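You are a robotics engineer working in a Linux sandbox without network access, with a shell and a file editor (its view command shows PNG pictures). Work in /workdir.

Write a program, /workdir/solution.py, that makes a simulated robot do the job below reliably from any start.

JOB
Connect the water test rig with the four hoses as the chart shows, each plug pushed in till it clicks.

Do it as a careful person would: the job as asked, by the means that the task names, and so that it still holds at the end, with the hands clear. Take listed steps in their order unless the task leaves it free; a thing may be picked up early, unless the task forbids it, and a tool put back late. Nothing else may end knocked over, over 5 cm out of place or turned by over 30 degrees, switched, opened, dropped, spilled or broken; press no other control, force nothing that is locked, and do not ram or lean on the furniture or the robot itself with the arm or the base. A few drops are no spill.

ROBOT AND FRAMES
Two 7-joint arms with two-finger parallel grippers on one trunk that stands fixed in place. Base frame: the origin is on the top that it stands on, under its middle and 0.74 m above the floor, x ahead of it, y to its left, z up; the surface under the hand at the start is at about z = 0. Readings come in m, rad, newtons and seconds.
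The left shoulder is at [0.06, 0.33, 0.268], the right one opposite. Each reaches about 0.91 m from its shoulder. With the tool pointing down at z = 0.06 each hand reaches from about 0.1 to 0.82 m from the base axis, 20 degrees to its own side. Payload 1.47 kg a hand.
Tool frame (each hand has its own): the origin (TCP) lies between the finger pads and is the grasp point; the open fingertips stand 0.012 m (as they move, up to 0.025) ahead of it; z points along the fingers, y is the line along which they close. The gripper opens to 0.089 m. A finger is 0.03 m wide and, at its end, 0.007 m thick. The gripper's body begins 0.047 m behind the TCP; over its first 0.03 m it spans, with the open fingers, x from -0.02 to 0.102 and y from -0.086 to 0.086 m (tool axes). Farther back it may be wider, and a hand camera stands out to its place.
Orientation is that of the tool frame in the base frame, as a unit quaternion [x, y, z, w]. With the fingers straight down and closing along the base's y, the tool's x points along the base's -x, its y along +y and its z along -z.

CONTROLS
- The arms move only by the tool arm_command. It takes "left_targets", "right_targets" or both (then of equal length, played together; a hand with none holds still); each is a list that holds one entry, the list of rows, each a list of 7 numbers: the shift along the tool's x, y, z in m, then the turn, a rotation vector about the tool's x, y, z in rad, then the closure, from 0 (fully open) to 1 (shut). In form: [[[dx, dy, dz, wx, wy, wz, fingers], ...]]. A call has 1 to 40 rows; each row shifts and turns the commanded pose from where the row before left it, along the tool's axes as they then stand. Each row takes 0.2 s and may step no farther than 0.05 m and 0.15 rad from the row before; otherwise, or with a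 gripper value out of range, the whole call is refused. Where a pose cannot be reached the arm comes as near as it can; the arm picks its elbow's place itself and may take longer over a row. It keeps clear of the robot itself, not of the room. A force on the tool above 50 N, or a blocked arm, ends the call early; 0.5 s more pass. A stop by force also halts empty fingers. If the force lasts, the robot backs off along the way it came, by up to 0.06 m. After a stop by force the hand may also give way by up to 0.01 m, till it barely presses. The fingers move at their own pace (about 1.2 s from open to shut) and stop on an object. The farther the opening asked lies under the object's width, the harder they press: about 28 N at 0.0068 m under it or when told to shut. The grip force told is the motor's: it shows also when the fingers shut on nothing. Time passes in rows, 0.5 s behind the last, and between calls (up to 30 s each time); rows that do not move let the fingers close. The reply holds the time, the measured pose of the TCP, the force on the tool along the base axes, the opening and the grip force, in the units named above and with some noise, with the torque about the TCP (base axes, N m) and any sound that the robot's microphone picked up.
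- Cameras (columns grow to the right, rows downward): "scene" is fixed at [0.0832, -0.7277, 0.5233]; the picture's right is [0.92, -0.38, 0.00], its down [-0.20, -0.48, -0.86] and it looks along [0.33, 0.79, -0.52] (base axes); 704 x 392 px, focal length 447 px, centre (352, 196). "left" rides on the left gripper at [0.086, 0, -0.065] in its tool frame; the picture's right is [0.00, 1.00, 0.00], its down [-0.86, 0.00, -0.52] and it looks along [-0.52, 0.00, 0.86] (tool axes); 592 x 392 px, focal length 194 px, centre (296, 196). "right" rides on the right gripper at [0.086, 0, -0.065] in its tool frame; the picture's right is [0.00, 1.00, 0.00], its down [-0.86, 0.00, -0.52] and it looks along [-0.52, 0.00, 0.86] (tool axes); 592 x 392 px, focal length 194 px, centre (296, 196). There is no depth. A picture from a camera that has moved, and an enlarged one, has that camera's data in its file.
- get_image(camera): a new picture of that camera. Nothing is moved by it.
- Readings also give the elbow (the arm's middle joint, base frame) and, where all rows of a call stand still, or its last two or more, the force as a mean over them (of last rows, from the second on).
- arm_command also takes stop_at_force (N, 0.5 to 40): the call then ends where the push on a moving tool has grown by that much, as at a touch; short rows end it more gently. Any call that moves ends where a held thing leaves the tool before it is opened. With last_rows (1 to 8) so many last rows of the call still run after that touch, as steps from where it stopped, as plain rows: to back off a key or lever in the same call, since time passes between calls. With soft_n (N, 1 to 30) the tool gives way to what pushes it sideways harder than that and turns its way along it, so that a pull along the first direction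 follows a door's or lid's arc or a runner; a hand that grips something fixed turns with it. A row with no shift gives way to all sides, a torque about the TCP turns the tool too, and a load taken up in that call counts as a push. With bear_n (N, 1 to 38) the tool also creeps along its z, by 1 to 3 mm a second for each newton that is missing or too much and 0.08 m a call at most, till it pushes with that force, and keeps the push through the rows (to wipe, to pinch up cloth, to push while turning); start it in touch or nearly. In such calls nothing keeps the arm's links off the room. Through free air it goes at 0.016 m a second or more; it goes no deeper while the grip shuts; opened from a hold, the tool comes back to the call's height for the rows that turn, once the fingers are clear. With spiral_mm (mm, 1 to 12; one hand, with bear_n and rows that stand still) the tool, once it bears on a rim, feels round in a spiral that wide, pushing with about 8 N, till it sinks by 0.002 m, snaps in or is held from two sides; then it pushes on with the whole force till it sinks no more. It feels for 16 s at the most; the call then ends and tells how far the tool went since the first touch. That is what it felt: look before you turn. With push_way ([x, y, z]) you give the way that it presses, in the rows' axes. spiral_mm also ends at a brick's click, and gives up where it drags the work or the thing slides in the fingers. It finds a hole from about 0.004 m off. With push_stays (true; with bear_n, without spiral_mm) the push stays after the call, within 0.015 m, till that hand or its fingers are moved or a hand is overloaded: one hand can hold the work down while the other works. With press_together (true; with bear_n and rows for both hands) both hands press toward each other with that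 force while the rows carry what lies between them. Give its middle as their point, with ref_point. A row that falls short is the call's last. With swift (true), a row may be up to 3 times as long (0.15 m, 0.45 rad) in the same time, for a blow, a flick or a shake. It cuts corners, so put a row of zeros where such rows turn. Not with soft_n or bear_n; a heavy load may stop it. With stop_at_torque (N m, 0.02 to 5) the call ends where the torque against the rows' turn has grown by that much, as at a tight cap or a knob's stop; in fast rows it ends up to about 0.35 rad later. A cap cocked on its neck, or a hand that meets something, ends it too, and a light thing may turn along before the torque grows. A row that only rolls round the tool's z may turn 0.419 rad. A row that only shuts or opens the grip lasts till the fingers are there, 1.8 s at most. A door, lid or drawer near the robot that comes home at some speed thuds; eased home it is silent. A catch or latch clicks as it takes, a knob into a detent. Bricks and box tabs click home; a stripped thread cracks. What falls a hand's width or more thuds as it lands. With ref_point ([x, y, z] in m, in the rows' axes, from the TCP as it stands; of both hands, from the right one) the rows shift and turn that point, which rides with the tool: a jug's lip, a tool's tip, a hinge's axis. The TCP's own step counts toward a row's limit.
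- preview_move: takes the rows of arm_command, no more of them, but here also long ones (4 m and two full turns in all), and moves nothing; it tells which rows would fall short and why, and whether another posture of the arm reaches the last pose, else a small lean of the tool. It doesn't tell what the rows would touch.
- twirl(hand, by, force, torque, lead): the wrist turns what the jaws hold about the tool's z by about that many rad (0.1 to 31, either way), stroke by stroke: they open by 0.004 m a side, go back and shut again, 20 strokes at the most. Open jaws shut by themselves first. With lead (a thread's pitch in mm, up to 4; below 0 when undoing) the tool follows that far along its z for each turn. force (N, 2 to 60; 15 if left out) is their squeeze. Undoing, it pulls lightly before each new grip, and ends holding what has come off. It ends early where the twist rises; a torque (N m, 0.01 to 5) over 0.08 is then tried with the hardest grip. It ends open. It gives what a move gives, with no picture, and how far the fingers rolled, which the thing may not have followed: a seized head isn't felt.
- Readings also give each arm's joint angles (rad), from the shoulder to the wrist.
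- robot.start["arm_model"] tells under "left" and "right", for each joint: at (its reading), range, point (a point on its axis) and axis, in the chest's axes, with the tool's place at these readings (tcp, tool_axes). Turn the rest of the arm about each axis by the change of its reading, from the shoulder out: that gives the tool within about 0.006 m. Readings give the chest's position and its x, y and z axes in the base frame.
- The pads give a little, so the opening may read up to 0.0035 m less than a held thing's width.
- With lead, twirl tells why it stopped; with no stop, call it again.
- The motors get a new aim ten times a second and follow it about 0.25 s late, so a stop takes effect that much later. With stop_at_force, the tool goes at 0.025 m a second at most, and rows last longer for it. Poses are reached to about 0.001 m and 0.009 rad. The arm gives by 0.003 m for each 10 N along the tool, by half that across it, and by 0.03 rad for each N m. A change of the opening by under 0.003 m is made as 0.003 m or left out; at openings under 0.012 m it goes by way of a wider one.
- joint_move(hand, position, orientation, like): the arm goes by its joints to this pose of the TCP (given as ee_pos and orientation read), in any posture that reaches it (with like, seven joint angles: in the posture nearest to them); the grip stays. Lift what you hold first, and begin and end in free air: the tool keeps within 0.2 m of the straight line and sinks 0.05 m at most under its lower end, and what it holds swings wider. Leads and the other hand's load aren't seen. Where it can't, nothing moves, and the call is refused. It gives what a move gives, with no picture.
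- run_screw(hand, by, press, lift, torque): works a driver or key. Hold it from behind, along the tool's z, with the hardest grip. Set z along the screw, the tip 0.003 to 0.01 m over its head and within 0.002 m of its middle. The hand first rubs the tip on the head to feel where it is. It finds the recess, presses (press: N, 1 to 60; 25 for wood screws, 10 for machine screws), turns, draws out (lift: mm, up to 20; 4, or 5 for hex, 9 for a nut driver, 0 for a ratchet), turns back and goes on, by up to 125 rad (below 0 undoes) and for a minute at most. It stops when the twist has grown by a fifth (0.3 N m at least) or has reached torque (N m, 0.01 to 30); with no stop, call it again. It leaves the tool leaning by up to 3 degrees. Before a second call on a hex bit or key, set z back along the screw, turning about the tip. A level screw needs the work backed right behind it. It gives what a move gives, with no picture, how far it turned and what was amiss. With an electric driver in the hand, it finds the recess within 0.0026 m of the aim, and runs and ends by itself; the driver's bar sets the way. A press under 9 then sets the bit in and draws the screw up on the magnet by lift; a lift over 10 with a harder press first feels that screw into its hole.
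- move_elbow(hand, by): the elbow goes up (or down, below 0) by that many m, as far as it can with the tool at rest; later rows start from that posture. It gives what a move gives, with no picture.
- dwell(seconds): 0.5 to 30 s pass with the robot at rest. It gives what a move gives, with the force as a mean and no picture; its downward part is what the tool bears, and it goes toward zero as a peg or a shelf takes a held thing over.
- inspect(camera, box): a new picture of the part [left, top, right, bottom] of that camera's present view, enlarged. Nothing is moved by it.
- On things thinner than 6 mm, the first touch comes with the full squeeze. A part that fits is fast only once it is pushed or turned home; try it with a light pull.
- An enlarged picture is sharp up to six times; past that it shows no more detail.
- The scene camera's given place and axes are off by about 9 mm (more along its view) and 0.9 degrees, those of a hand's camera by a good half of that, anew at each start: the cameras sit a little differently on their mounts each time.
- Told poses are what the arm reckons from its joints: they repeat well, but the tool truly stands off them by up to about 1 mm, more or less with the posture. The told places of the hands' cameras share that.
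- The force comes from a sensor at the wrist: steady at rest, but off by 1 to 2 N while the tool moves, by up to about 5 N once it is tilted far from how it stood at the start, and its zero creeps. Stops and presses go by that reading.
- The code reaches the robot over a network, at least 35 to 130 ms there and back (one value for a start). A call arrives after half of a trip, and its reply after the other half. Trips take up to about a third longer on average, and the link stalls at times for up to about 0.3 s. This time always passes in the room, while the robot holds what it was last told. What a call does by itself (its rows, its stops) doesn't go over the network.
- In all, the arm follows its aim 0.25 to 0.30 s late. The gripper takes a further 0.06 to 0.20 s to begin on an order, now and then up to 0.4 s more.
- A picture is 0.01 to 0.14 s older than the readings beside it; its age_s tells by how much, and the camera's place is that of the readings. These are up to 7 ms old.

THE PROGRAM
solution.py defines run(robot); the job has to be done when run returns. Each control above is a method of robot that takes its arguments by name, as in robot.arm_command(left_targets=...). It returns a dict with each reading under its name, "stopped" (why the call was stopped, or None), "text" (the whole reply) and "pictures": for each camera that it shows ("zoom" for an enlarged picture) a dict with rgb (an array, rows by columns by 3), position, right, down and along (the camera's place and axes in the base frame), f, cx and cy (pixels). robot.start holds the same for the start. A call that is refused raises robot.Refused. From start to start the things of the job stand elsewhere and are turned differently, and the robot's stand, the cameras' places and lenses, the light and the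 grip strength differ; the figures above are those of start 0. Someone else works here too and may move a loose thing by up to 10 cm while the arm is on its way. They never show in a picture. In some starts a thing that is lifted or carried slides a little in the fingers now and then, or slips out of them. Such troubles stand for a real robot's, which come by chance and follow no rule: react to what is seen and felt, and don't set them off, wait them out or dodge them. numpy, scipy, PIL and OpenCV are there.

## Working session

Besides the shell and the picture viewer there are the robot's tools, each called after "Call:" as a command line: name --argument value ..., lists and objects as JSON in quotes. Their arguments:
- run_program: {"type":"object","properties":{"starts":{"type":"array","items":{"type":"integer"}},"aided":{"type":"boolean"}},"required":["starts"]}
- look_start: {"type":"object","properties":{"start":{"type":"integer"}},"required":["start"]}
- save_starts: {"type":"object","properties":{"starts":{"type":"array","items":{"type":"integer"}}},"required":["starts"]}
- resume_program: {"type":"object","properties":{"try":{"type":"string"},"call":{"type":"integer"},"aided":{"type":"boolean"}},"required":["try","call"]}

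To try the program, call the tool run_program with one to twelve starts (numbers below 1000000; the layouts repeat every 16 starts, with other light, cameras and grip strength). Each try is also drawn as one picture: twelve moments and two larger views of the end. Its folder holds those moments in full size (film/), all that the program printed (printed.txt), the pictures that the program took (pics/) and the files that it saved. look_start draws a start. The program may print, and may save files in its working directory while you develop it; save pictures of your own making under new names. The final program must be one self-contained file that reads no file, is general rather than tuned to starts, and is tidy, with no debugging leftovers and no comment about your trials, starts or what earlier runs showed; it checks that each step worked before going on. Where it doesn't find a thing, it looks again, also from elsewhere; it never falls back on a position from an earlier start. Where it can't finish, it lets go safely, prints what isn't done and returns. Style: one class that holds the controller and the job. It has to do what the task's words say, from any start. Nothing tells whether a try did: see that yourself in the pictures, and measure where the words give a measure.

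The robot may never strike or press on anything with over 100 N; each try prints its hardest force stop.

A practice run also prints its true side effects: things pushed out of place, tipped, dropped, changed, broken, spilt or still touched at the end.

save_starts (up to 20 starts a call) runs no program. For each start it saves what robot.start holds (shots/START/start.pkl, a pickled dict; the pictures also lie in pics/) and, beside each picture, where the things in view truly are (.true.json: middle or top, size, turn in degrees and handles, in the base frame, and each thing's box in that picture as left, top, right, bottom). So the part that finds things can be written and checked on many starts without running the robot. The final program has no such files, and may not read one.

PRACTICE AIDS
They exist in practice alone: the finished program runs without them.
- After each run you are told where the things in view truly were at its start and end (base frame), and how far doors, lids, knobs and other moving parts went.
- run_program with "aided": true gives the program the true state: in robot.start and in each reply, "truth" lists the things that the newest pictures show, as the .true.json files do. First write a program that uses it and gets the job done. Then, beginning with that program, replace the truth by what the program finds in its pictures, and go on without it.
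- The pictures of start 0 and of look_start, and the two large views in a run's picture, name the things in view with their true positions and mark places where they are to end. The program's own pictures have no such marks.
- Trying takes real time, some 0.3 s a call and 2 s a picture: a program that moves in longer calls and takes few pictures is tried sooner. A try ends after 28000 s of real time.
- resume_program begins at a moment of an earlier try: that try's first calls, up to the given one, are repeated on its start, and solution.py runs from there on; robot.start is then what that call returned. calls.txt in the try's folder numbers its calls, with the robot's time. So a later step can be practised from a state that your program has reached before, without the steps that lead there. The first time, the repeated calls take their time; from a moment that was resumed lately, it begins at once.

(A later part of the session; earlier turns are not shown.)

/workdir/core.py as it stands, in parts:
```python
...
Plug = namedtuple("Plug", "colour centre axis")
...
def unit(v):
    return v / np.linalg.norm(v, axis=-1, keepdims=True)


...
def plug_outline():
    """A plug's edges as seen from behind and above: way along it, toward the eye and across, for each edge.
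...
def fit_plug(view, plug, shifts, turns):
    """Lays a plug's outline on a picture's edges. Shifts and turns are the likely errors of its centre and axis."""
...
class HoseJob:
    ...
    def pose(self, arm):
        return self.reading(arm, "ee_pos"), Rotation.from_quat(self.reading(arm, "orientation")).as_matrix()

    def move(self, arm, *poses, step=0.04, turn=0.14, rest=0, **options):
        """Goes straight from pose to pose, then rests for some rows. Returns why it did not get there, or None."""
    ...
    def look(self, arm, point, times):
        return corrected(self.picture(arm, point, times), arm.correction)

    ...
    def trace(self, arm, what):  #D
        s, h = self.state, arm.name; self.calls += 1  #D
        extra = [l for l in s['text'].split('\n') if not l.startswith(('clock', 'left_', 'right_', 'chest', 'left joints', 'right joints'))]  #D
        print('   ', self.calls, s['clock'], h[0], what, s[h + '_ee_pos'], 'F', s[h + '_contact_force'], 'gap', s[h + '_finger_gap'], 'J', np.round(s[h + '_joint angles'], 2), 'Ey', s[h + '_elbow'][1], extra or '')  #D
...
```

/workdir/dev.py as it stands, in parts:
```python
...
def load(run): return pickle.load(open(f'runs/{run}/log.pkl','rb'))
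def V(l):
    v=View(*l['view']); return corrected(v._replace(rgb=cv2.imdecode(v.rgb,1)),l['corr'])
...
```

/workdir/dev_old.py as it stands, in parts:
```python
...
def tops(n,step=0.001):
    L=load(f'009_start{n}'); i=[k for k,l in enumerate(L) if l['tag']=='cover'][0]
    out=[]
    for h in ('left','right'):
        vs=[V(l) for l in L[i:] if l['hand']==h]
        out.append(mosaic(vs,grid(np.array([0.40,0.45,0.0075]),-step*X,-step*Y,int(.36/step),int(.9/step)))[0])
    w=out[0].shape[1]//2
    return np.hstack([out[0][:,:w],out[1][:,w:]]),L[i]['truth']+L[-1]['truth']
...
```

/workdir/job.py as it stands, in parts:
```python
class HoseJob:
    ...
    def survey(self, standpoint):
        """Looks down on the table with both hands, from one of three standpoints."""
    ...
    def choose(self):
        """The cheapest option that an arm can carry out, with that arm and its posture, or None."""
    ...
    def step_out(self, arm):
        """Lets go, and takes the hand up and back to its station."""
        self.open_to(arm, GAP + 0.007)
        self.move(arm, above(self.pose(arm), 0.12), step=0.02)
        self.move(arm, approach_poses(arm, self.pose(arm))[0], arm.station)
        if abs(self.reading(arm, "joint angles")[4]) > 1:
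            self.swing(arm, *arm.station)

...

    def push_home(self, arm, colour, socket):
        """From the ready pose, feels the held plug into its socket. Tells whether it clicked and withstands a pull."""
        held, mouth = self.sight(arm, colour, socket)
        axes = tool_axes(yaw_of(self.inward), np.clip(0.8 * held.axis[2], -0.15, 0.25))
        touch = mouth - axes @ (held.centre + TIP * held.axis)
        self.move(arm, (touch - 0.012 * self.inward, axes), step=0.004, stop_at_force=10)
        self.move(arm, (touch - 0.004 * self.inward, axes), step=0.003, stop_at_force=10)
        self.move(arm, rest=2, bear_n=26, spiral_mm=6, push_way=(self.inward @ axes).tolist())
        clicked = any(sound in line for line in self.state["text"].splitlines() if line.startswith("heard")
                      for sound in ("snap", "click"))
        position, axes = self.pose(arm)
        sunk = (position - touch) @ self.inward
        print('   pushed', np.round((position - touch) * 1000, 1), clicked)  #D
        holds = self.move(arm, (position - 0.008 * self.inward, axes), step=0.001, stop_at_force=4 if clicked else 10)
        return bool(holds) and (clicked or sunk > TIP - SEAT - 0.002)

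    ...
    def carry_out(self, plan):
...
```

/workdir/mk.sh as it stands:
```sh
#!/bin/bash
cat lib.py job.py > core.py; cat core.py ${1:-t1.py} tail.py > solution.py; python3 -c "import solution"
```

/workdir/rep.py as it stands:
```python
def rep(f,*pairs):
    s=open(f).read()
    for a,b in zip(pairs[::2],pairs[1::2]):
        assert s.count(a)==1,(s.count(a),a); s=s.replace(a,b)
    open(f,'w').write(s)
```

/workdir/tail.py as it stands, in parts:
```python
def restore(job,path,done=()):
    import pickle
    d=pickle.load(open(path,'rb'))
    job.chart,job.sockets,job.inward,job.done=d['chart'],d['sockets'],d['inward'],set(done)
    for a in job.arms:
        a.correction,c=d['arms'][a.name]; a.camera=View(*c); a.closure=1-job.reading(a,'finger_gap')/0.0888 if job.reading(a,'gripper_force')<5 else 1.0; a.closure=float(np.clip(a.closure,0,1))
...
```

```bash
cd /workdir && cat > ex.py <<'E'
import sys,re
run,k=sys.argv[1],int(sys.argv[2])+1; a,b=(int(v) for v in sys.argv[3:5]) if len(sys.argv)>3 else (0,40)
part=open(f'runs/{run}/trace.txt').read().split('PLAN')[k].split('\n')
out=[]
for l in part:
    if l.startswith(('    pic','   plug','   cost','    shows')): continue
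    if len(sys.argv)<6: l=re.sub(r"J \[.*?\] Ey [-0-9.]+","",l)
    l=re.sub(r"\(\w+ hand\): the force on the tool changed.*?got","",l); l=l.replace("; the commanded pose is now the measured one","").replace("tool went since the first touch","").replace(', ',' ').replace('0.0','.0').replace(' 0.',' .').replace('[0.','[.').replace('-0.','-.'); l=re.sub(r' +',' ',l)
    out.append(l.strip()[:290])
print('\n'.join(out[a:b]))
E
python3 ex.py 016_start19 3 9 27; echo; python3 ex.py 016_start23 7 9 27; echo; python3 ex.py 016_start16 0 5 19; grep -n -i -E "above 50|overload|blocked|61\.|backed" runs/016_start23/trace.txt | cut -c1-400
```

```text
194 249.9 l move 1 [6] err [.1 .9 .2] [.2694 .2679 .0262] F [.3 -.7 .4] gap .0209
195 251.4 l move 1 [] err [ .1 -.1 . ] [.2695 .2678 .0262] F [.2 -.6 .4] gap .0147
196 260.1 l move 17 [12] err [ .6 -.9 -.5] [.3207 .1372 .0895] F [.2 -.1 .0] gap .0143
197 262.4 l move 8 [15] err [-.3 -.1 .3] [.3198 .138 .0561] F [.5 .1 -.2] gap .0143
hand fit [-12.1 -.2 19.1] tilt -3.8 score .67 mouth [-.4 .9] [(array([-11.2 .2 18.1]) 91)]
199 264.1 l move 3 [10] err [-.4 .3 -. ] [.3287 .1382 .0576] F [.3 .0 -.2] gap .0143
200 265.3 l move 3 [10] err [ .6 -.4 -.1] [.3377 .1375 .0575] F [.2 .0 -.1] gap .0143
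201 269.0 l move 2 [26] err [14.8 .3 1.4] [.3525 .1378 .0589] F [-.8 -.7 -.1] gap .0143 ['the left : [.0058 -.0002 .001]' 'stopped in row 2 (left hand): it sank and bears again or is held from two sides']
pushed [11.4 -.1 1.3] False
202 271.4 l move 9 [10] err [-.6 -. . ] [.3439 .1378 .0589] F [.3 -.2 .0] gap .0143
203 272.8 l move 4 [15] err [ .5 -. .1] [.3324 .1378 .059] F [.4 .0 -.1] gap .0143
204 274.2 l move 4 [15] err [-.4 .4 .4] [.3197 .1385 .0562] F [.3 .2 -.3] gap .0143
hand fit [-11.9 -.2 19.1] tilt -4.7 score .69 mouth [-.3 .8] [(array([-10.3 -.5 18.2]) 92)]
206 276.0 l move 3 [10] err [-.1 -.3 -.3] [.3294 .1376 .0572] F [.5 -.2 -.4] gap .0143
207 277.2 l move 3 [10] err [-.1 .1 -.6] [.3374 .138 .0569] F [.1 -.1 -.2] gap .0143
208 280.7 l move 2 [26] err [15.4 .3 2.1] [.3528 .1383 .059] F [-.4 -.2 -.3] gap .0143 ['the left : [.0057 .0003 .001]' 'stopped in row 2 (left hand): it sank and bears again or is held from two sides']
pushed [11.3 .4 1.5] False
209 282.7 l move 9 [10] err [ 5.6 -.1 .2] [.3504 .1382 .0592] F [-2.8 .1 1.4] gap .0143 ["stopped in row 7 "]

288 403.3 r move 1 [] err [. . .] [.287 -.148 .0265] F [.2 .0 .2] gap .0147
289 409.6 r move 20 [12] err [-.3 .2 -.1] [.3217 -.1885 .0899] F [-.1 1.2 -.1] gap .0151
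290 411.8 r move 8 [15] err [.5 . .9] [.3225 -.1887 .0578] F [.2 .7 .1] gap .0147
hand fit [-10.9 -.5 18.4] tilt -3.6 score .53 mouth [-.2 -1.2] [(array([-10.5 .8 18.8]) 89)]
292 413.6 r move 3 [10] err [ .2 -.1 -.6] [.3322 -.1884 .0552] F [.1 .7 .1] gap .0147
293 414.8 r move 3 [10] err [-.8 -.2 .6] [.3392 -.1885 .0564] F [-.4 .5 .3] gap .0147
294 420.6 r move 2 [26] err [12.3 .4 3. ] [.3515 -.1881 .0594] F [-1.2 .6 -.4] gap .0147 ['the right : [.0076 .0005 .0034]' 'stopped in row 2 (right hand): it sank and bears again or is held from two sides']
pushed [7.5 .1 3.6] False
295 422.5 r move 8 [10] err [6.1 .4 .4] [.3496 -.1877 .0598] F [-3.7 .6 3.4] gap .0147 ["stopped in row 6 "]
296 423.9 r move 4 [15] err [ 1.8 -.9 -.1] [.3394 -.1886 .0597] F [.2 .7 -.2] gap .0147
297 425.5 r move 5 [15] err [-.3 .5 -.7] [.3217 -.1882 .0562] F [.5 .8 .1] gap .0147
hand fit [-10.2 -.1 18.4] tilt -2.1 score .55 mouth None [(array([-10.3 .2 19.2]) 90)]
299 427.2 r move 3 [10] err [-. -.3 .7] [.3323 -.1894 .0576] F [.2 .1 -.2] gap .0147
300 428.4 r move 3 [10] err [.4 .4 . ] [.3407 -.1886 .0569] F [-.2 .2 -.2] gap .0147
301 431.8 r move 2 [26] err [13.8 . 1.4] [.3545 -.1886 .0583] F [-1.4 .3 -.1] gap .0147 ['the right : [.0101 .0006 .0016]' 'stopped in row 2 (right hand): it sank and bears again or is held from two sides']
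pushed [10.2 .4 1.4] False
302 433.7 r move 8 [10] err [ 7.7 . -.1] [.3542 -.1886 .0582] F [.0 -.7 .6] gap .0147 ["stopped in row 6 "]
303 434.9 r move 1 [] err [-.2 .1 -.2] [.354 -.1885 .058] F [-1.1 .8 .2] gap .0283

table fit [.7 1.9 3. ] yaw 1.4 tilt -2.9 score .86 share 1.00
98 78.0 r move 2 [] err [.3 .1 . ] [.2967 -.2388 .07] F [.1 -.2 .5] gap .0208
99 81.0 r move 12 [6] err [-.1 -.3 -.2] [.2963 -.2392 .0258] F [-.1 -.2 .4] gap .0208
100 81.8 r move 1 [6] err [.1 .7 . ] [.2965 -.2382 .026] F [.1 -.3 .2] gap .0208
101 83.2 r move 1 [] err [ . -.1 . ] [.2965 -.2383 .026] F [.5 -.2 .7] gap .0149
102 89.8 r move 21 [12] err [ . -1.3 .3] [.321 -.1889 .0903] F [.3 -.3 .0] gap .0149
103 92.2 r move 8 [15] err [-.4 .5 -.3] [.3206 -.1871 .0567] F [.0 -.5 .0] gap .0149
hand fit [-13.4 .5 18.3] tilt -2.4 score .67 mouth [-.3 -1.2] [(array([-14.3 .1 18.8]) 90)]
105 93.7 r move 2 [10] err [ .5 -.4 -.1] [.3287 -.1888 .0558] F [.1 -.2 .3] gap .0149
106 95.0 r move 3 [10] err [-.3 .5 .5] [.3359 -.1879 .0564] F [.1 -.4 .2] gap .0149
107 99.0 r move 2 [26] err [18.9 -.6 .5] [.3548 -.1885 .0569] F [-.8 .1 -.2] gap .0149 ['the right : [.0136 -.0004 .0005]' 'heard: snap' 'stopped in row 2 (right hand): it sank and bears again or is held from two sides']
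pushed [14.6 -.1 1. ] True
108 100.2 r move 9 [4] err [ 8. -. .] [.3548 -.1885 .0569] F [-.4 -.4 .6] gap .0149 ["stopped in row 4 "]
109 101.5 r move 1 [] err [ . -.1 -.1] [.3548 -.1886 .0568] F [-.1 -.4 .5] gap .0284
178:    147 161.5 l swing [0.1899, 0.1096, 0.1199] F [0.0, 0.1, -0.4] gap 0.0212 J [ 1.04 -0.62  0.    2.92 -0.    0.84 -1.5 ] Ey 0.439 
394:    321 461.1 l move 12 [6] err [-0.5 -0.4  0.2] [0.1859, 0.039, 0.0262] F [-0.2, 0.0, 0.4] gap 0.0212 J [ 0.76 -0.04  0.41  2.8   0.04  0.38 -0.01] Ey 0.2891 
395:    322 461.9 l move 1 [6] err [0.6 0.2 0.3] [0.187, 0.0396, 0.0263] F [-0.3, -0.2, 0.4] gap 0.0212 J [ 0.76 -0.04  0.41  2.8   0.04  0.38 -0.01] Ey 0.2898 
600:    497 761.6 r move 6 [] err [0.7 0.2 0.2] [0.1907, -0.1098, 0.1202] F [1.0, -0.4, 0.2] gap 0.0283 J [ 0.82 -0.63  0.25  2.91  0.19  0.86 -1.65] Ey -0.4169 ['stops so far: 1, the hardest at 61 N']
```

```bash
cd /workdir && cat runs/016*/trace.txt | grep -o -E "\[['\"].*" | sed -E 's/[-0-9.]+/N/g; s/(left|right)//g' | cut -c1-260 | sort | uniq -c | sort -rn | head -20; grep -n -E "heard" runs/016_start23/trace.txt | sed -E 's/J \[[^]]*\]//' | cut -c1-60,130-220;  python3 ex.py 016_start23 8 9 20; python3 ex.py 016_start23 9 5 14
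```

```text
     95 ['stops so far: N, the hardest at N N']
     49 ["stopped in row N ( hand): the force on the tool changed by as much as was asked; the commanded pose now lies on the row's line, as far along as the tool got"]
     28 ['the  tool went since the first touch: [N, N, N]', 'heard: snap', 'stopped in row N ( hand): it sank and bears again, or is held from two sides; the commanded pose is now the measured one']
      9 [" hand out of reach, approached as far as the arm can: row N (row N: the arm would meet the robot's body; short by N m and N rad)"]
      6 ['stops so far: N, the hardest at N N', "stopped in row N ( hand): the force on the tool changed by as much as was asked; the commanded pose now lies on the row's line, as far along as the tool got"]
      5 ['the  tool went since the first touch: [N, N, N]', 'stopped in row N ( hand): it sank and bears again, or is held from two sides; the commanded pose is now the measured one']
      2 ['the  tool went since the first touch: [N, N, N]', 'heard: snap', 'stops so far: N, the hardest at N N', 'stopped in row N ( hand): it sank and bears again, or is held from two sides; the commanded pose is now the measured one']
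      1 ['heard: pop', 'stops so far: N, the hardest at N N', 'stopped ( hand): the force on the tool passed its limit at N N (the readings are from after the stop); the commanded pose is now the measured one']
123:    109 104.6 r move 2 [26] err [16.4  0.5  2.3] [0.3558right tool went since the first touch: [0.0139, 0.0003, 0.0025]', 'heard: snap', 'stopped i
192:    159 186.3 l move 2 [26] err [17.4 -0.1  1.1] [0.3551t tool went since the first touch: [0.0103, 0.0002, 0.0008]', 'heard: snap', 'stopped in ro
229:    187 234.0 r move 2 [26] err [17.1  0.5  1. ] [0.3542ght tool went since the first touch: [0.012, 0.0006, 0.0009]', 'heard: snap', 'stopped in r
266:    216 288.0 l move 2 [26] err [18.2  0.3  1. ] [0.3565 tool went since the first touch: [0.0134, -0.0001, 0.0009]', 'heard: snap', 'stopped in ro
302:    245 340.8 r move 2 [26] err [18.7 -0.4  0.5] [0.3546ight tool went since the first touch: [0.0124, -0.0002, 0.0006]', 'heard: snap', 'stopped i
403:    329 485.4 l move 2 [26] err [17.  -1.3  2.2] [0.3563t tool went since the first touch: [0.0136, -0.0007, 0.0027]', 'heard: snap', 'stopped in r
431:    355 524.9 l swing [0.2508, 0.1041, 0.2193] F [-0.1, hardest at 61 N', 'stopped (left hand): the force on the tool passed its limit at 61 N (the
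539:    444 669.2 l move 2 [26] err [17.9  0.5  0.2] [0.3558t tool went since the first touch: [0.0109, 0.0005, 0.0004]', 'heard: snap', 'stops so far:
595:    493 755.0 r move 2 [26] err [16.5  0.6  1.6] [0.3556ight tool went since the first touch: [0.012, 0.0005, 0.0015]', 'heard: snap', 'stops so fa
323 463.1 l move 1 [] err [ . .2 -.8] [.187 .0398 .0255] F [-.2 .1 .7] gap .0145
324 474.2 l move 24 [12] err [-.3 -. -.3] [.3215 -.1081 .0897] F [-.3 .6 -.5] gap .0145
325 476.4 l move 8 [15] err [-. .2 -.1] [.3218 -.1079 .0567] F [-.3 .2 -.6] gap .0145
hand fit [-10.8 .1 16.9] tilt -1.1 score .69 mouth [ .6 -.4] [(array([-11.1 -.1 17.7]) 90)]
327 478.2 l move 3 [10] err [ .1 -1.2 .8] [.3314 -.1087 .0557] F [-.2 .1 -.3] gap .0145
328 479.4 l move 3 [10] err [ . .5 -.2] [.3393 -.107 .0547] F [-.4 .1 -.6] gap .0145
329 485.4 l move 2 [26] err [17. -1.3 2.2] [.3563 -.1083 .0569] F [-1.4 .3 -.5] gap .0145 ['the left : [.0136 -.0007 .0027]' 'heard: snap' 'stopped in row 2 (left hand): it sank and bears again or is held from two sides']
pushed [13. -.8 2. ] True
330 486.8 l move 8 [4] err [ 7.9 . -.1] [.3562 -.1083 .0568] F [.1 .4 .1] gap .0145 ["stopped in row 4 "]
331 487.9 l move 1 [] err [. . .] [.3562 -.1083 .0568] F [-.2 .3 .2] gap .0283
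332 489.4 l move 4 [] err [-.3 -. .1] [.3606 -.1097 .1201] F [-.5 .3 -.2] gap .0283
347 510.2 l move 2 [] err [.2 .6 .9] [.2466 .131 .0709] F [.1 .2 -.1] gap .0208
348 513.2 l move 12 [6] err [-.2 .3 .3] [.2462 .1307 .0263] F [-.3 .2 -.2] gap .0208
349 514.0 l move 1 [6] err [ .2 -.3 .2] [.2466 .1301 .0262] F [-.4 .5 -.2] gap .0208
350 515.4 l move 1 [] err [-.1 . . ] [.2465 .1301 .0262] F [-.5 .4 -.4] gap .0053
351 518.8 l move 14 [8] err [-.7 .7 -.6] [.2312 .0833 .0294] F [.1 1.6 -.3] gap .0053
352 52.0 l move 1 [] err [ .5 -.7 .6] [.2317 .0826 .03] F [1.8 1.6 .3] gap .0275
353 521.6 l move 5 [] err [ 1. 1. -1.1] [.2327 .0836 .1189] F [5.0 1.2 -3.7] gap .0275
354 523.4 l move 6 [] err [ 1.8 -2.5 1.8] [.1918 .1075 .1218] F [8.7 -4.4 -3.8] gap .0309
355 524.9 l swing [.2508 .1041 .2193] F [-.1 -.6 .2] gap .0313 ['heard: pop' 'stops so far: 1 the hardest at 61 N' 'stopped (left hand): the force on the tool passed its limit at 61 N (the readings are from after the stop)']
```

```bash
cd /workdir && cat > tops.py <<'E'
import cv2,numpy as np,sys
# tops.py run k,k,k [run k,k ...]
ims=[]
for run,ks in zip(sys.argv[1::2],sys.argv[2::2]):
    for k in ks.split(','):
        im=cv2.resize(cv2.imread(f'runs/{run}/top{int(k):02d}.jpg')[115:545,130:1070],None,fx=.53,fy=.53,interpolation=cv2.INTER_AREA)
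        cv2.putText(im,f'{run[9:]}:{k}',(4,16),0,.55,(255,255,255),1,cv2.LINE_AA); ims.append(im)
while len(ims)%3: ims.append(ims[0]*0)
cv2.imwrite('v/a.png',np.vstack([np.hstack(ims[i:i+3]) for i in range(0,len(ims),3)]))
E
python3 tops.py 016_start23 1,2,4,6,8,9,10,14,16 016_start26 1,2,3,4,5,23,26,28,30
```

```text
(no output)
```

View /workdir/v/a.png

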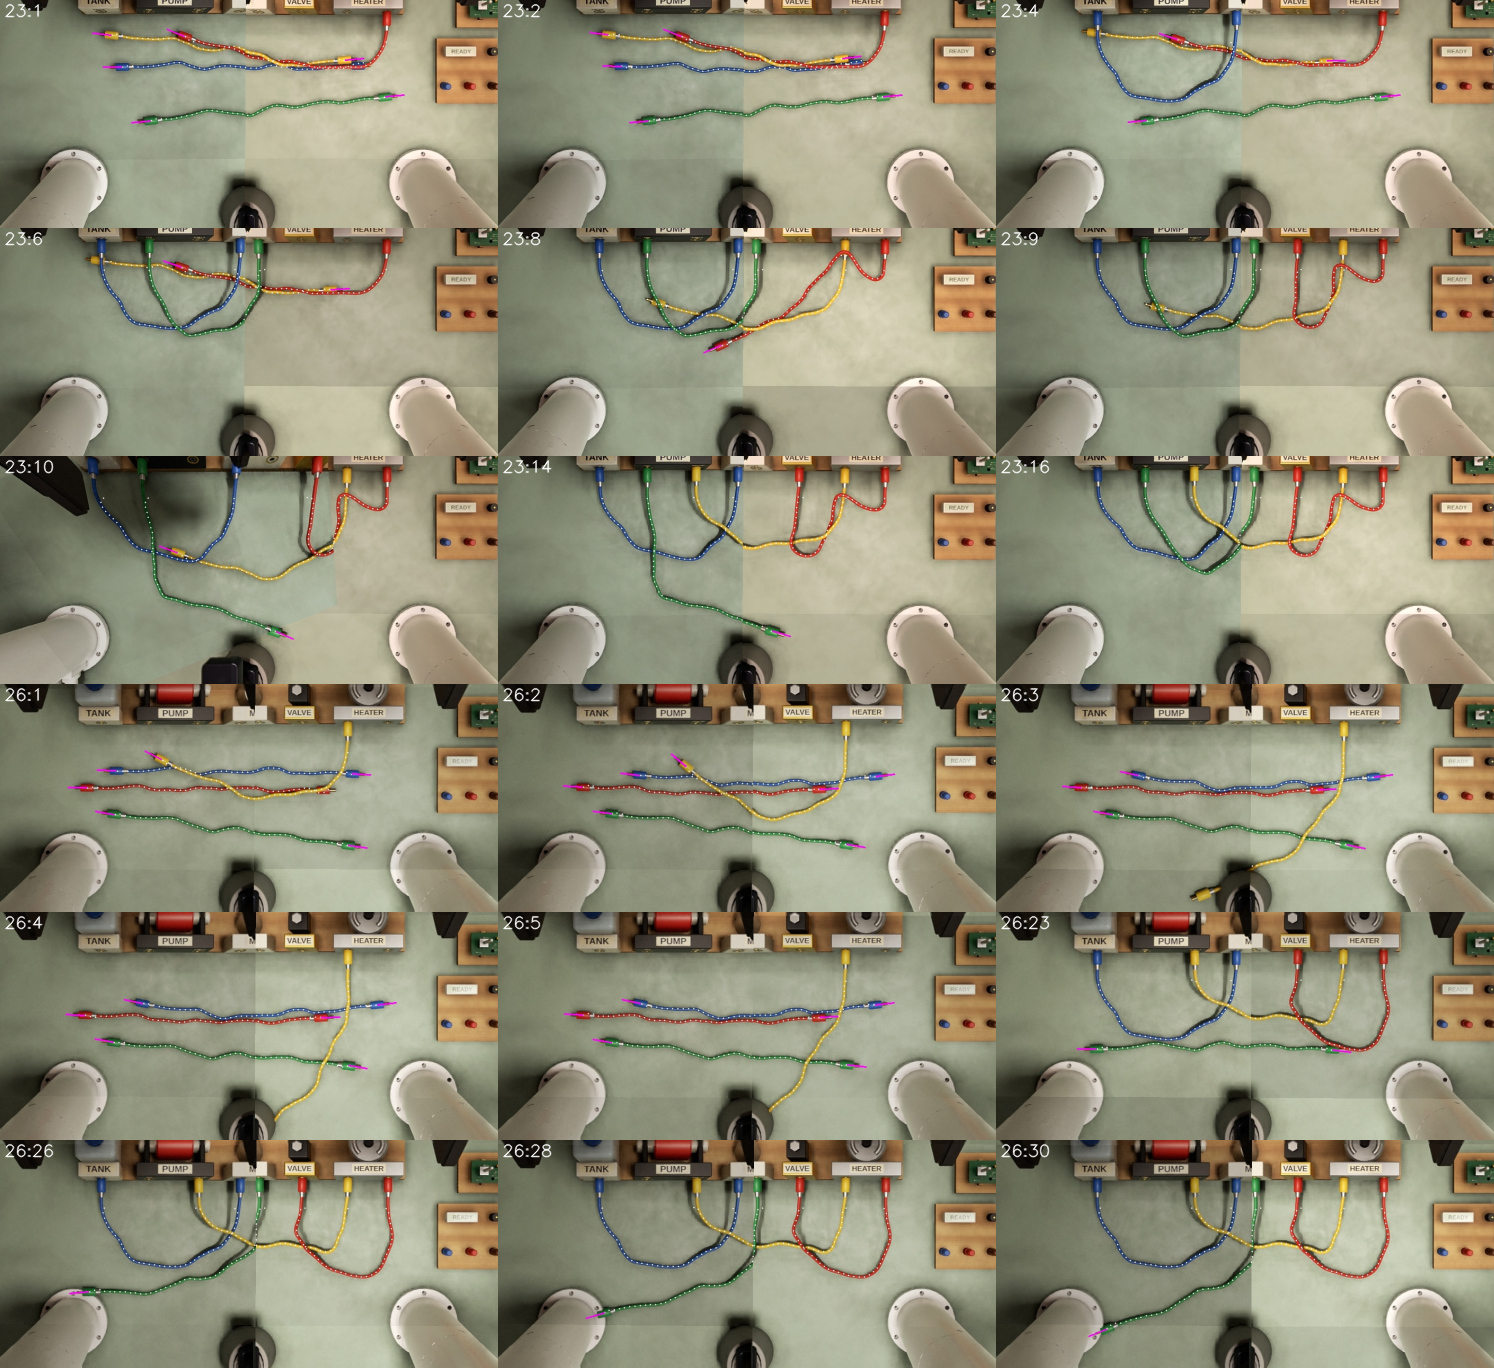

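```bash
cd /workdir && sed -n 200,202p runs/016_start19/calls.txt; grep -h "meet the robot" runs/016*/trace.txt | sed -E "s/F \[[^]]*\]//; s/err \[[^]]*\]//; s/\[\".*short by/ /" | cut -c1-170; python3 ex.py 016_start23 1 4 14 | cut -c1-130
cat > t2.py <<'E'
def test(job,robot):
    restore(job,'/workdir/runs/016_start19/job.pkl')
    arm=job.arms[0]
    def T():
        job.look(arm,job.pose(arm)[0]-.018*Z+.015*X,3.6); p=job.pose(arm)[0]
        print('   TRUTH',[(t['centre'],t['tilt']) for t in job.log[-1]['truth'] if 'plug' in t['name'] and np.linalg.norm(t['centre']-p)<.05],job.state['left_moment'])
    T()
    for f in (15,22,28,33,38):
        p,R=job.pose(arm)
        job.move(arm,rest=8,bear_n=f,push_way=[-1,0,0],push_stays=True); print('   M',job.state['left_moment'])
        if 'snap' in job.state['text']: break
    T()
E
./mk.sh t2.py
```

```text
200 265.3 s arm_command
201 269.0 s arm_command
202 271.4 s arm_command
    243 335.4 r move 11 [12]  [0.0842, -0.1143, 0.0304]  gap 0.0211 J [ 0.61 -0.24  1.01  2.84 -3.   -0.18 -1.06] Ey -0.318   0.004 m and 0.0 rad)"]
    287 423.9 r move 11 [6]  [0.0933, -0.1438, 0.0374]  gap 0.0208 J [ 0.9  -0.32  0.7   2.93 -3.04 -0.22 -1.03] Ey -0.35   0.003 m and 0.0 rad)"]
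    288 424.7 r move 10 [12]  [0.0934, -0.1437, 0.0365]  gap 0.0208 J [ 0.89 -0.31  0.7   2.93 -3.04 -0.22 -1.03] Ey -0.349   0.005 m and 0.0 rad)"]
    353 547.0 r move 13 [12]  [0.1026, -0.1339, 0.0292]  gap 0.0208 J [ 0.67 -0.28  0.77  2.91 -2.86 -0.18 -1.35] Ey -0.3289   0.004 m and 0.0 rad)"]
    559 921.9 l move 5 []  [0.1167, -0.0976, 0.111]  gap 0.028 J [-0.88 -0.94  1.82  1.81 -2.16 -1.23  3.06] Ey 0.1099   0.006 m and 0.0 rad)"]
    578 960.6 r move 15 [12]  [0.1107, -0.1452, 0.0294]  gap 0.0208 J [ 0.86 -0.28  0.55  2.95 -2.98 -0.16 -1.3 ] Ey -0.3399   0.005 m and 0.0 rad)"]
    650 1092.7 r move 11 [6]  [0.1306, -0.156, 0.046]  gap 0.0211 J [ 0.03 -0.59  1.3   2.82 -2.53 -0.5   2.36] Ey -0.2839   0.004 m and 0.0 rad)"]
    651 1093.5 r move 11 [12]  [0.1307, -0.156, 0.0461]  gap 0.0211 J [ 0.03 -0.59  1.3   2.82 -2.53 -0.5   2.36] Ey -0.284   0.004 m and 0.0 rad)"]
    722 1220.4 l move 11 []  [0.1192, 0.1812, 0.0917]  gap 0.0211 J [ 0.07 -0.52  0.83  2.83 -2.59 -0.77  2.14] Ey 0.2989   0.005 m and 0.052 rad)"]
127 132.7 r move 9 [] err [1. .3 .2] [.3165 -.17 .0902] F [-.2 .5 .0] gap .0204
table fit [1.3 1.8 4.7] yaw -1.5 tilt -3.1 score .88 share 1.00
129 134.3 r move 3 [] err [-.8 .8 .1] [.3098 -.1688 .0701] F [-.3 .3 -.3] gap .0204
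130 137.2 r move 11 [6] err [ .5 -.9 -.5] [.2992 -.1712 .0308] F [.1 .2 .9] gap .0204
131 138.5 r move 10 [12] err [-7.5 -1.1 2.9] [.3041 -.1706 .0307] F [-2.5 .8 1.0] gap .0199 ["stopped in row 4 "]
132 140.2 r move 5 [6] err [-. .6 3.8] [.3116 -.1689 .0311] F [1.0 .2 3.2] gap .0204 ["stopped in row 5 "]
yellow hose: the fingers did not get down; looking again
133 141.7 r move 1 [] err [ . .1 -.7] [.3116 -.1688 .0304] F [.5 .5 3.8] gap .0275
134 143.3 r move 5 [] err [-1.7 -.7 -1.9] [.3155 -.1693 .1181] F [.3 .1 -.2] gap .0275
135 145.5 r move 8 [] err [-.1 . -.6] [.1899 -.11 .1194] F [.3 .0 -.1] gap .0275
```

Call:
resume_program --try "016_start19" --call 208 --aided true

```text
start 19: the program ran to its end; ended at 288 s after 5 calls; force stops 0; side effects: hr green hose a is still touched; picture: runs/017_start19/film.png
truly, at the start (base frame, m): blue hose middle [0.255, -0.098, 0.004]; blue hose plug middle [0.268, 0.126, 0.008], turned -180.0 degrees; blue hose plug middle [0.242, -0.322, 0.008], turned 2.0 degrees; green hose middle [0.263, 0.065, 0.006]; green hose plug middle [0.286, 0.287, 0.007], turned 171.0 degrees; green hose plug middle [0.278, -0.158, 0.008], turned -149.0 degrees; yellow hose middle [0.336, -0.025, 0.004]; yellow hose plug middle [0.348, 0.199, 0.008], turned 179.0 degrees; yellow hose plug middle [0.323, -0.249, 0.008], turned 1.0 degrees; red hose middle [0.194, -0.009, 0.004]; red hose plug middle [0.214, -0.232, 0.008], turned 7.0 degrees; hose chart middle [0.603, -0.075, 0.133], turned -94.0 degrees; display module middle [0.307, -0.447, 0.015], turned -90.0 degrees; blue button middle [0.243, -0.42, 0.019], turned -90.0 degrees; panel key rack middle [0.271, -0.465, 0.004], turned -90.0 degrees; red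 button middle [0.243, -0.465, 0.019], turned -90.0 degrees
truly, at the end (base frame, m): blue hose middle [0.255, -0.098, 0.004]; blue hose plug middle [0.27, 0.126, 0.008], turned -179.0 degrees; blue hose plug middle [0.242, -0.322, 0.008], turned 15.0 degrees; green hose middle [0.259, 0.029, 0.02]; green hose plug middle [0.366, 0.138, 0.038], turned 89.0 degrees; green hose plug middle [0.365, -0.082, 0.038], turned -92.0 degrees; yellow hose middle [0.272, -0.095, 0.026]; yellow hose plug middle [0.365, 0.052, 0.038], turned 93.0 degrees; yellow hose plug middle [0.365, -0.238, 0.038], turned 101.0 degrees; red hose middle [0.188, -0.01, 0.004]; red hose plug middle [0.171, 0.214, 0.008], turned -179.0 degrees; red hose plug middle [0.214, -0.232, 0.008], turned 6.0 degrees; hose chart middle [0.603, -0.075, 0.133], turned -94.0 degrees; blue button middle [0.243, -0.42, 0.019], turned -90.0 degrees; display module middle [0.307, -0.447, 0.015], turned -90.0 degrees; red button middle [0.243, -0.465, 0.019], turned -90.0 degrees
```

```bash
cd /workdir && cat > rt.sh <<'E'
#!/bin/bash
sed -E -e 's/J \[[^]]*\] Ey [-0-9.]*//; s/err \[[^]]*\]//; s/\((left|right) hand\): the force on the tool changed.*got//; s/; the commanded pose is now the measured one//; s/, / /g; s/ +/ /g' runs/$1/trace.txt | grep -v -e ' pic ' | cut -c1-${W:-230}
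E
chmod +x rt.sh; ./rt.sh 017_start19
```

```text
 TRUTH [([0.361 0.138 0.04] 86)] [0.03 0.07 0.02]
 2 283.1 l move 8 [15] [0.3532 0.138 0.059] F [-14.5 1.9 6.9] gap 0.0143 
 M [0.08 0.17 0.03]
 3 285.3 l move 8 [22] [0.3536 0.1382 0.0586] F [-20.9 1.8 8.1] gap 0.0143 
 M [0.07 0.25 0.03]
 4 287.5 l move 8 [28] [0.3586 0.138 0.0568] F [-27.1 3.6 8.1] gap 0.0143 ['heard: snap']
 M [0.15 0.34 0.12]
 TRUTH [([0.366 0.138 0.038] 90)] [0.15 0.34 0.12]
```

```bash
cd /workdir && cat > t2.py <<'E'
def test(job,robot):
    restore(job,'/workdir/runs/016_start19/job.pkl',(6,2,4,1))
    job.move(job.arms[0],rest=8,bear_n=32,push_way=[-1,0,0]); job.step_out(job.arms[0])
    grip=job.grip
    for h in (.0055,.0072):
        job.grip=lambda arm,poses,r: grip(arm,[(p+h*Z,R) for p,R in poses],r)
        job.survey(0); job.carry_out(job.choose())
E
python3 - <<'E'
from rep import rep
rep('job.py','''        clicked = any(sound in line for line in self.state["text"].splitlines() if line.startswith("heard")
                      for sound in ("snap", "click"))
''','''        if not self.clicked():
            self.move(arm, rest=8, bear_n=33, push_way=(self.inward @ axes).tolist())
        clicked = self.clicked()
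''','''    def push_home(''','''    def clicked(self):
        sounds = [line for line in self.state["text"].splitlines() if line.startswith("heard")]
        return any("snap" in line or "click" in line for line in sounds)

    def push_home(''')
E
./mk.sh t2.py
```

```text
(no output)
```

Call:
resume_program --try "016_start19" --call 208 --aided true

```text
start 19: the program ran to its end; ended at 374 s after 56 calls; force stops 1, the hardest at 50 N; side effects: none; picture: runs/018_start19/film.png
truly, at the start (base frame, m): blue hose middle [0.255, -0.098, 0.004]; blue hose plug middle [0.268, 0.126, 0.008], turned -180.0 degrees; blue hose plug middle [0.242, -0.322, 0.008], turned 2.0 degrees; green hose middle [0.263, 0.065, 0.006]; green hose plug middle [0.286, 0.287, 0.007], turned 171.0 degrees; green hose plug middle [0.278, -0.158, 0.008], turned -149.0 degrees; yellow hose middle [0.336, -0.025, 0.004]; yellow hose plug middle [0.348, 0.199, 0.008], turned 179.0 degrees; yellow hose plug middle [0.323, -0.249, 0.008], turned 1.0 degrees; red hose middle [0.194, -0.009, 0.004]; red hose plug middle [0.214, -0.232, 0.008], turned 7.0 degrees; hose chart middle [0.603, -0.075, 0.133], turned -94.0 degrees; display module middle [0.307, -0.447, 0.015], turned -90.0 degrees; blue button middle [0.243, -0.42, 0.019], turned -90.0 degrees; panel key rack middle [0.271, -0.465, 0.004], turned -90.0 degrees; red button middle [0.243, -0.465, 0.019], turned -90.0 degrees
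truly, at the end (base frame, m): blue hose middle [0.255, -0.098, 0.004]; blue hose plug middle [0.27, 0.126, 0.008], turned -179.0 degrees; blue hose plug middle [0.242, -0.322, 0.008], turned 15.0 degrees; green hose middle [0.259, 0.028, 0.02]; green hose plug middle [0.365, 0.138, 0.038], turned 90.0 degrees; green hose plug middle [0.365, -0.082, 0.038], turned -92.0 degrees; yellow hose middle [0.272, -0.095, 0.026]; yellow hose plug middle [0.365, 0.052, 0.038], turned 93.0 degrees; yellow hose plug middle [0.365, -0.238, 0.038], turned 101.0 degrees; red hose middle [0.212, -0.182, 0.013]; red hose plug middle [0.14, 0.023, 0.008], turned -171.0 degrees; red hose plug middle [0.365, -0.308, 0.038], turned -170.0 degrees; blue button middle [0.243, -0.42, 0.019], turned -90.0 degrees; display module middle [0.307, -0.447, 0.015], turned -90.0 degrees; red button middle [0.243, -0.465, 0.019], turned -90.0 degrees; panel key rack middle [0.271, -0.465, 0.004], turned -90.0 degrees
```

```bash
cd /workdir && python3 tr.py 018_start19;  python3 ex.py 018_start19 0 9 20 | cut -c1-200; python3 ex.py 018_start19 1 8 20 | cut -c1-200
```

```text
== 018_start19
0 red [215 -231] -87 S7 right -2.1 c8.7 @14 FORCESTOP FORCESTOP FORCESTOP FORCESTOP FORCESTOP FORCESTOP FORCESTOP FORCESTOP FORCESTOP FORCESTOP FORCESTOP h[-11.2 0.2 23.2]t0.4 FORCESTOP FORCESTOP FORCESTOP p[17.1 -0.1 3.1] FORCESTOP FORCESTOP FORCESTOP FORCESTOP FORCESTOP FORCESTOP FORCESTOP FORCESTOP
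1 red [141 24] 96 S5 L c0.7 @44 FORCESTOP FORCESTOP FORCESTOP FORCESTOP FORCESTOP FORCESTOP FORCESTOP FORCESTOP FAIL the fingers do not hold what they should FORCESTOP FORCESTOP FORCESTOP
23 316.4 r move 1 [6] err [-.3 .7 .3] [.2135 -.2193 .0318] F [-.4 -.3 .3] gap .0209 ['stops so far: 1 the hardest at 50 N']
24 317.6 r move 1 [] err [ .1 -.2 . ] [.2136 -.2195 .0318] F [-.3 -.3 .5] gap .0143 ['stops so far: 1 the hardest at 50 N']
25 326.0 r move 18 [12] err [-.1 .4 -.5] [.3197 -.3058 .0895] F [.0 .0 .1] gap .0147 ['stops so far: 1 the hardest at 50 N']
26 328.2 r move 8 [15] err [-.2 -1.4 -.5] [.3196 -.3076 .0555] F [-.2 .0 -.1] gap .0147 ['stops so far: 1 the hardest at 50 N']
hand fit [-11.2 .2 23.2] tilt .4 score .70 mouth [-1.8 .8] [(array([-12.4 .6 23.5]) 90)]
28 329.9 r move 3 [10] err [-.2 .5 .6] [.3283 -.3075 .062] F [-.8 -.1 .4] gap .0147 ['stops so far: 1 the hardest at 50 N']
29 331.2 r move 3 [10] err [-. . -.5] [.3365 -.308 .0609] F [-.2 .0 -.3] gap .0143 ['stops so far: 1 the hardest at 50 N']
30 336.0 r move 2 [26] err [21.1 -.1 3.6] [.3576 -.3081 .0645] F [-.8 -.3 .4] gap .0143 ['the right : [.0139 -.0002 .0029]' 'heard: snap' 'stops so far: 1 the hardest at 50 N' 'stopped in row 2 (right
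pushed [17.1 -.1 3.1] True
31 337.4 r move 9 [4] err [ 7.8 -. -.1] [.3574 -.3081 .0644] F [-.3 -.2 .3] gap .0143 ['stops so far: 1 the hardest at 50 N' "stopped in row 4 "]
32 338.6 r move 1 [] err [. . .] [.3574 -.3081 .0644] F [-.5 -.2 .2] gap .0279 ['stops so far: 1 the hardest at 50 N']
52 367.2 l move 1 [6] err [-. -.1 .3] [.1427 .0126 .0335] F [.2 -.4 .2] gap .0209 ['stops so far: 1 the hardest at 50 N']
53 368.4 l move 1 [] err [. .1 .9] [.1427 .0127 .0344] F [-.3 .0 2.3] gap .0121 ['stops so far: 1 the hardest at 50 N']
red hose: the fingers do not hold what they should; looking again
54 369.6 l move 1 [] err [ .5 .8 -1.4] [.1432 .0135 .033] F [.3 -.2 .0] gap .0275 ['stops so far: 1 the hardest at 50 N']
55 371.2 l move 5 [] err [-.5 -.3 .4] [.1428 .0133 .1204] F [.5 -.4 -.4] gap .0275 ['stops so far: 1 the hardest at 50 N']
56 373.5 l move 8 [] err [-.1 .3 .1] [.1899 .1103 .1201] F [.2 -.2 .2] gap .0275 ['stops so far: 1 the hardest at 50 N']
```

```bash
cd /workdir && cat > f5.py <<'E'
from dev import *
import core,glob
H=[]
for run in sorted(glob.glob('runs/016*')):
    H+=[(run,l) for l in load(run[5:]) if l['tag']==sys.argv[1]]
o=plug_outline()
for sr,sb,sh in eval(sys.argv[2]):
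    oo=o*[1,sr,sr]; oo[5:7,:,2]=np.sign(oo[5:7,:,2])*sb/1000; oo[...,0]*=sh
    core.plug_outline=lambda:oo; E=[]
    for run,l in H:
        v=V(l); g=Plug(*l['guess']); ac=unit(np.cross(Z,g.axis)); ray=unit(g.centre-v.position)
        if sys.argv[1]=='locate': f=fit_plug(v,g,np.array([.0025*g.axis,.002*ac,.002*Z]),np.array([.08*ac,.05*Z]))
        else: f=fit_plug(v,g,np.array([.003*np.cross(ray,ac),.002*ray,.0007*ac]),np.array([.07*Z,.01*ac]))
        t=min((t for t in l['truth'] if 'plug' in t['name']),key=lambda t:np.linalg.norm(t['centre']-f.centre))
        e=(f.centre-t['centre'])*1000
        E.append([e@g.axis,e@ac,e[2],np.degrees(f.axis[2]) if abs(t['tilt']-90)<1 else np.nan])
    E=np.array(E); m=np.nanmedian(E,0); print(sr,sb,sh,len(E),m.round(1),np.nanstd(E,0).round(2),np.nanmax(abs(E-m),0).round(1))
E
python3 f5.py locate "((1,6.95,1),(1,7.3,1),(1.04,7.3,1))" & python3 f5.py sight "((1,6.95,1),(1.04,6.95,1),(1.04,7.1,1.015),(1.04,7.3,1))" > /tmp/s.txt; wait; cat /tmp/s.txt
```

```text
1 6.95 1 37 [-1.8 -0.2  1.8 -2.3] [0.77 0.74 1.21 0.52] [2.3 1.8 3.5 1.3]
1 7.3 1 37 [-1.4 -0.2  1.3 -1.9] [0.79 0.7  1.26 0.58] [2.4 1.7 3.8 1.4]
1.04 7.3 1 37 [-0.8 -0.1 -0.2 -1.3] [0.79 0.52 1.2  0.69] [3.1 1.1 4.6 2.7]
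1 6.95 1 35 [-0.2 -0.1  0.3  0.9] [1.01 0.56 0.79 1.01] [2.1 1.2 1.9 2.3]
1.04 6.95 1 35 [ 0.9  0.  -0.9  1.5] [1.01 0.55 0.83 0.91] [2.3 1.3 2.2 2.3]
1.04 7.1 1.015 35 [ 1.5  0.  -1.2  0.5] [1.15 0.57 0.73 0.96] [2.4 1.3 1.8 2.9]
1.04 7.3 1 35 [ 1.6 -0.  -1.3  1.4] [1.13 0.53 0.94 1.09] [2.5 1.3 2.  3.1]
```

```bash
cd /workdir && cat > ord.py <<'E'
import numpy as np,itertools
txt='''0 y 323,197 295,-251 | b 279,334 255,-113 | r 241,175 238,-275 | g 174,158 173,-291
1 y 350,200 333,-249 | b 295,157 249,-290 | r 239,236 243,-213 | g 150,212 198,-235
2 y 343,304 352,-145 | b 264,146 326,-299 | g 133,162 252,-271 | r 217,224 162,-219
3 y 348,199 323,-249 | g 286,287 278,-158 | b 268,126 242,-322 | r 171,215 214,-232
4 y 356,135 277,-307 | b 295,169 323,-276 | r 270,206 180,-232 | g 212,187 189,-261
5 b 286,145 320,-303 | y 330,230 239,-208 | r 240,191 180,-254 | g 189,208 123,-237
6 y 321,235 309,-214 | r 317,380 232,-61 | b 289,145 257,-303 | g 200,304 195,-145
7 r 358,182 341,-259 | y 340,290 302,-157 | b 277,244 288,-205 | g 176,186 221,-261
8 y 261,389 285,-60 | b 221,233 210,-216 | g 266,180 97,-226 | r 208,389 103,-47
9 y 308,295 347,-152 | b 273,176 344,-268 | g 176,277 253,-158 | r 255,253 159,-184
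10 y 283,228 289,-221 | b 240,251 237,-198 | r 208,306 203,-143 | g 158,255 98,-190
11 y 328,210 337,-239 | b 278,135 325,-312 | r 217,128 196,-320 | g 176,176 132,-271
12 y 351,231 306,-216 | b 283,117 345,-320 | r 249,147 306,-298 | g 161,108 257,-331
13 y 357,189 337,-258 | r 287,349 350,-96 | b 268,186 281,-263 | g 180,203 204,-246
14 y 324,243 350,-206 | b 259,269 290,-179 | r 163,114 269,-322 | g 206,221 160,-226
15 y 319,281 341,-167 | b 277,216 296,-233 | r 167,207 243,-236 | g 159,77 240,-364'''
SY=np.array([272,188,102,28,-32,-108,-188,-258.]); C='bgybgryr'
for l in txt.split('\n'):
    n=int(l.split()[0]); H={p.split()[0]:np.array([q.split(',') for q in p.split()[1:]],float) for p in l.split(' ',1)[1].split('|')}
    fx=326 if n in(8,10) else 376; sy=SY+(-50 if n in(3,11,12,14,15) else 100 if n==8 else 0)
    S={c:[i for i in range(8) if C[i]==c] for c in H}; loop={}
    for c,(i,j) in S.items():
        t=np.linspace(0,np.pi,80); a=(sy[i]-sy[j])/2; b=258-.62*a
        loop[c]=(np.c_[fx-b*np.sin(t)**.8,(sy[i]+sy[j])/2+a*np.sign(np.cos(t))*abs(np.cos(t))**.8],a,b,(sy[i]+sy[j])/2)
    def conf(p,ax,sock,done):
        g=p-10*ax; k=0
        for c in done:
            L,a,b,m=loop[c]; d=np.linalg.norm(L-g,axis=1).min()
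            if abs((fx-g[0])/b)**2.5+abs((g[1]-m)/a)**2.5<1 and not S[c][0]<sock<S[c][1]: k=1
            k=max(k,np.clip((45-d)/30,0,1))
        return k
    def hose(c,done):
        best=[]
        for e in(0,1):
            p,q=H[c][e],H[c][1-e]; ax=(p-q)/np.linalg.norm(p-q); s=np.array([fx,sy[S[c][e]]])
            t=next(t for t in range(-300,450,5) if np.linalg.norm(q+t*ax-s)<385); f=q+t*ax
            far=lambda p:np.hypot(p[0]-60,abs(p[1])-330)<165
            best.append(max(conf(p,ax,S[c][e],done),far(p))*.6+conf(f,-ax,S[c][1-e],done)+3*far(f)+max(-t,0)/60)
        return min(best)
    R={''.join(o):sum(hose(c,o[:k]) for k,c in enumerate(o)) for o in itertools.permutations(H)}
    o=''.join(H); print(n,o,'%.1f'%R[o],' best',*['%s %.1f'%e for e in sorted(R.items(),key=lambda e:e[1])[:3]],'| yrbg %.1f ybrg %.1f yrgb %.1f'%(R['yrbg'],R['ybrg'],R['yrgb']))
E
python3 ord.py
```

```text
0 ybrg 2.3  best ygbr 1.0 ygrb 1.4 ybgr 1.5 | yrbg 2.5 ybrg 2.3 yrgb 2.0
1 ybrg 2.6  best ybgr 1.8 bygr 1.8 ygbr 2.4 | yrbg 2.9 ybrg 2.6 yrgb 3.5
2 ybgr 2.4  best ybgr 2.4 bygr 2.4 ybrg 2.5 | yrbg 2.6 ybrg 2.5 yrgb 3.2
3 ygbr 1.9  best rybg 1.1 rbyg 1.1 bygr 1.2 | yrbg 1.2 ybrg 1.5 yrgb 1.8
4 ybrg 3.2  best bgyr 2.2 gybr 2.2 gbyr 2.2 | yrbg 3.9 ybrg 3.2 yrgb 4.0
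5 byrg 2.2  best rbyg 2.1 rygb 2.1 rybg 2.2 | yrbg 2.7 ybrg 2.2 yrgb 2.6
6 yrbg 3.8  best rbyg 2.4 rybg 2.4 bygr 2.7 | yrbg 3.8 ybrg 3.3 yrgb 4.4
7 rybg 2.5  best ygbr 1.7 rygb 1.9 gybr 2.0 | yrbg 3.3 ybrg 2.5 yrgb 2.8
8 ybgr 2.6  best bgyr 2.1 bgry 2.2 rbyg 2.2 | yrbg 2.6 ybrg 2.8 yrgb 3.1
9 ybgr 2.9  best ybgr 2.9 ybrg 2.9 bygr 2.9 | yrbg 3.3 ybrg 2.9 yrgb 3.9
10 ybrg 2.5  best rybg 1.6 rygb 1.6 rbyg 1.6 | yrbg 3.0 ybrg 2.5 yrgb 3.0
11 ybrg 1.9  best rybg 1.8 rbyg 1.8 ybrg 1.9 | yrbg 2.2 ybrg 1.9 yrgb 2.5
12 ybrg 2.3  best ybgr 2.2 bygr 2.2 ybrg 2.3 | yrbg 3.2 ybrg 2.3 yrgb 3.5
13 yrbg 3.9  best ybgr 2.7 bygr 2.7 ygbr 2.7 | yrbg 3.9 ybrg 3.2 yrgb 4.0
14 ybrg 1.2  best ygbr 1.0 ybgr 1.2 bygr 1.2 | yrbg 1.5 ybrg 1.2 yrgb 1.3
15 ybrg 2.6  best ygbr 2.1 ybgr 2.3 bygr 2.3 | yrbg 2.8 ybrg 2.6 yrgb 2.6
```

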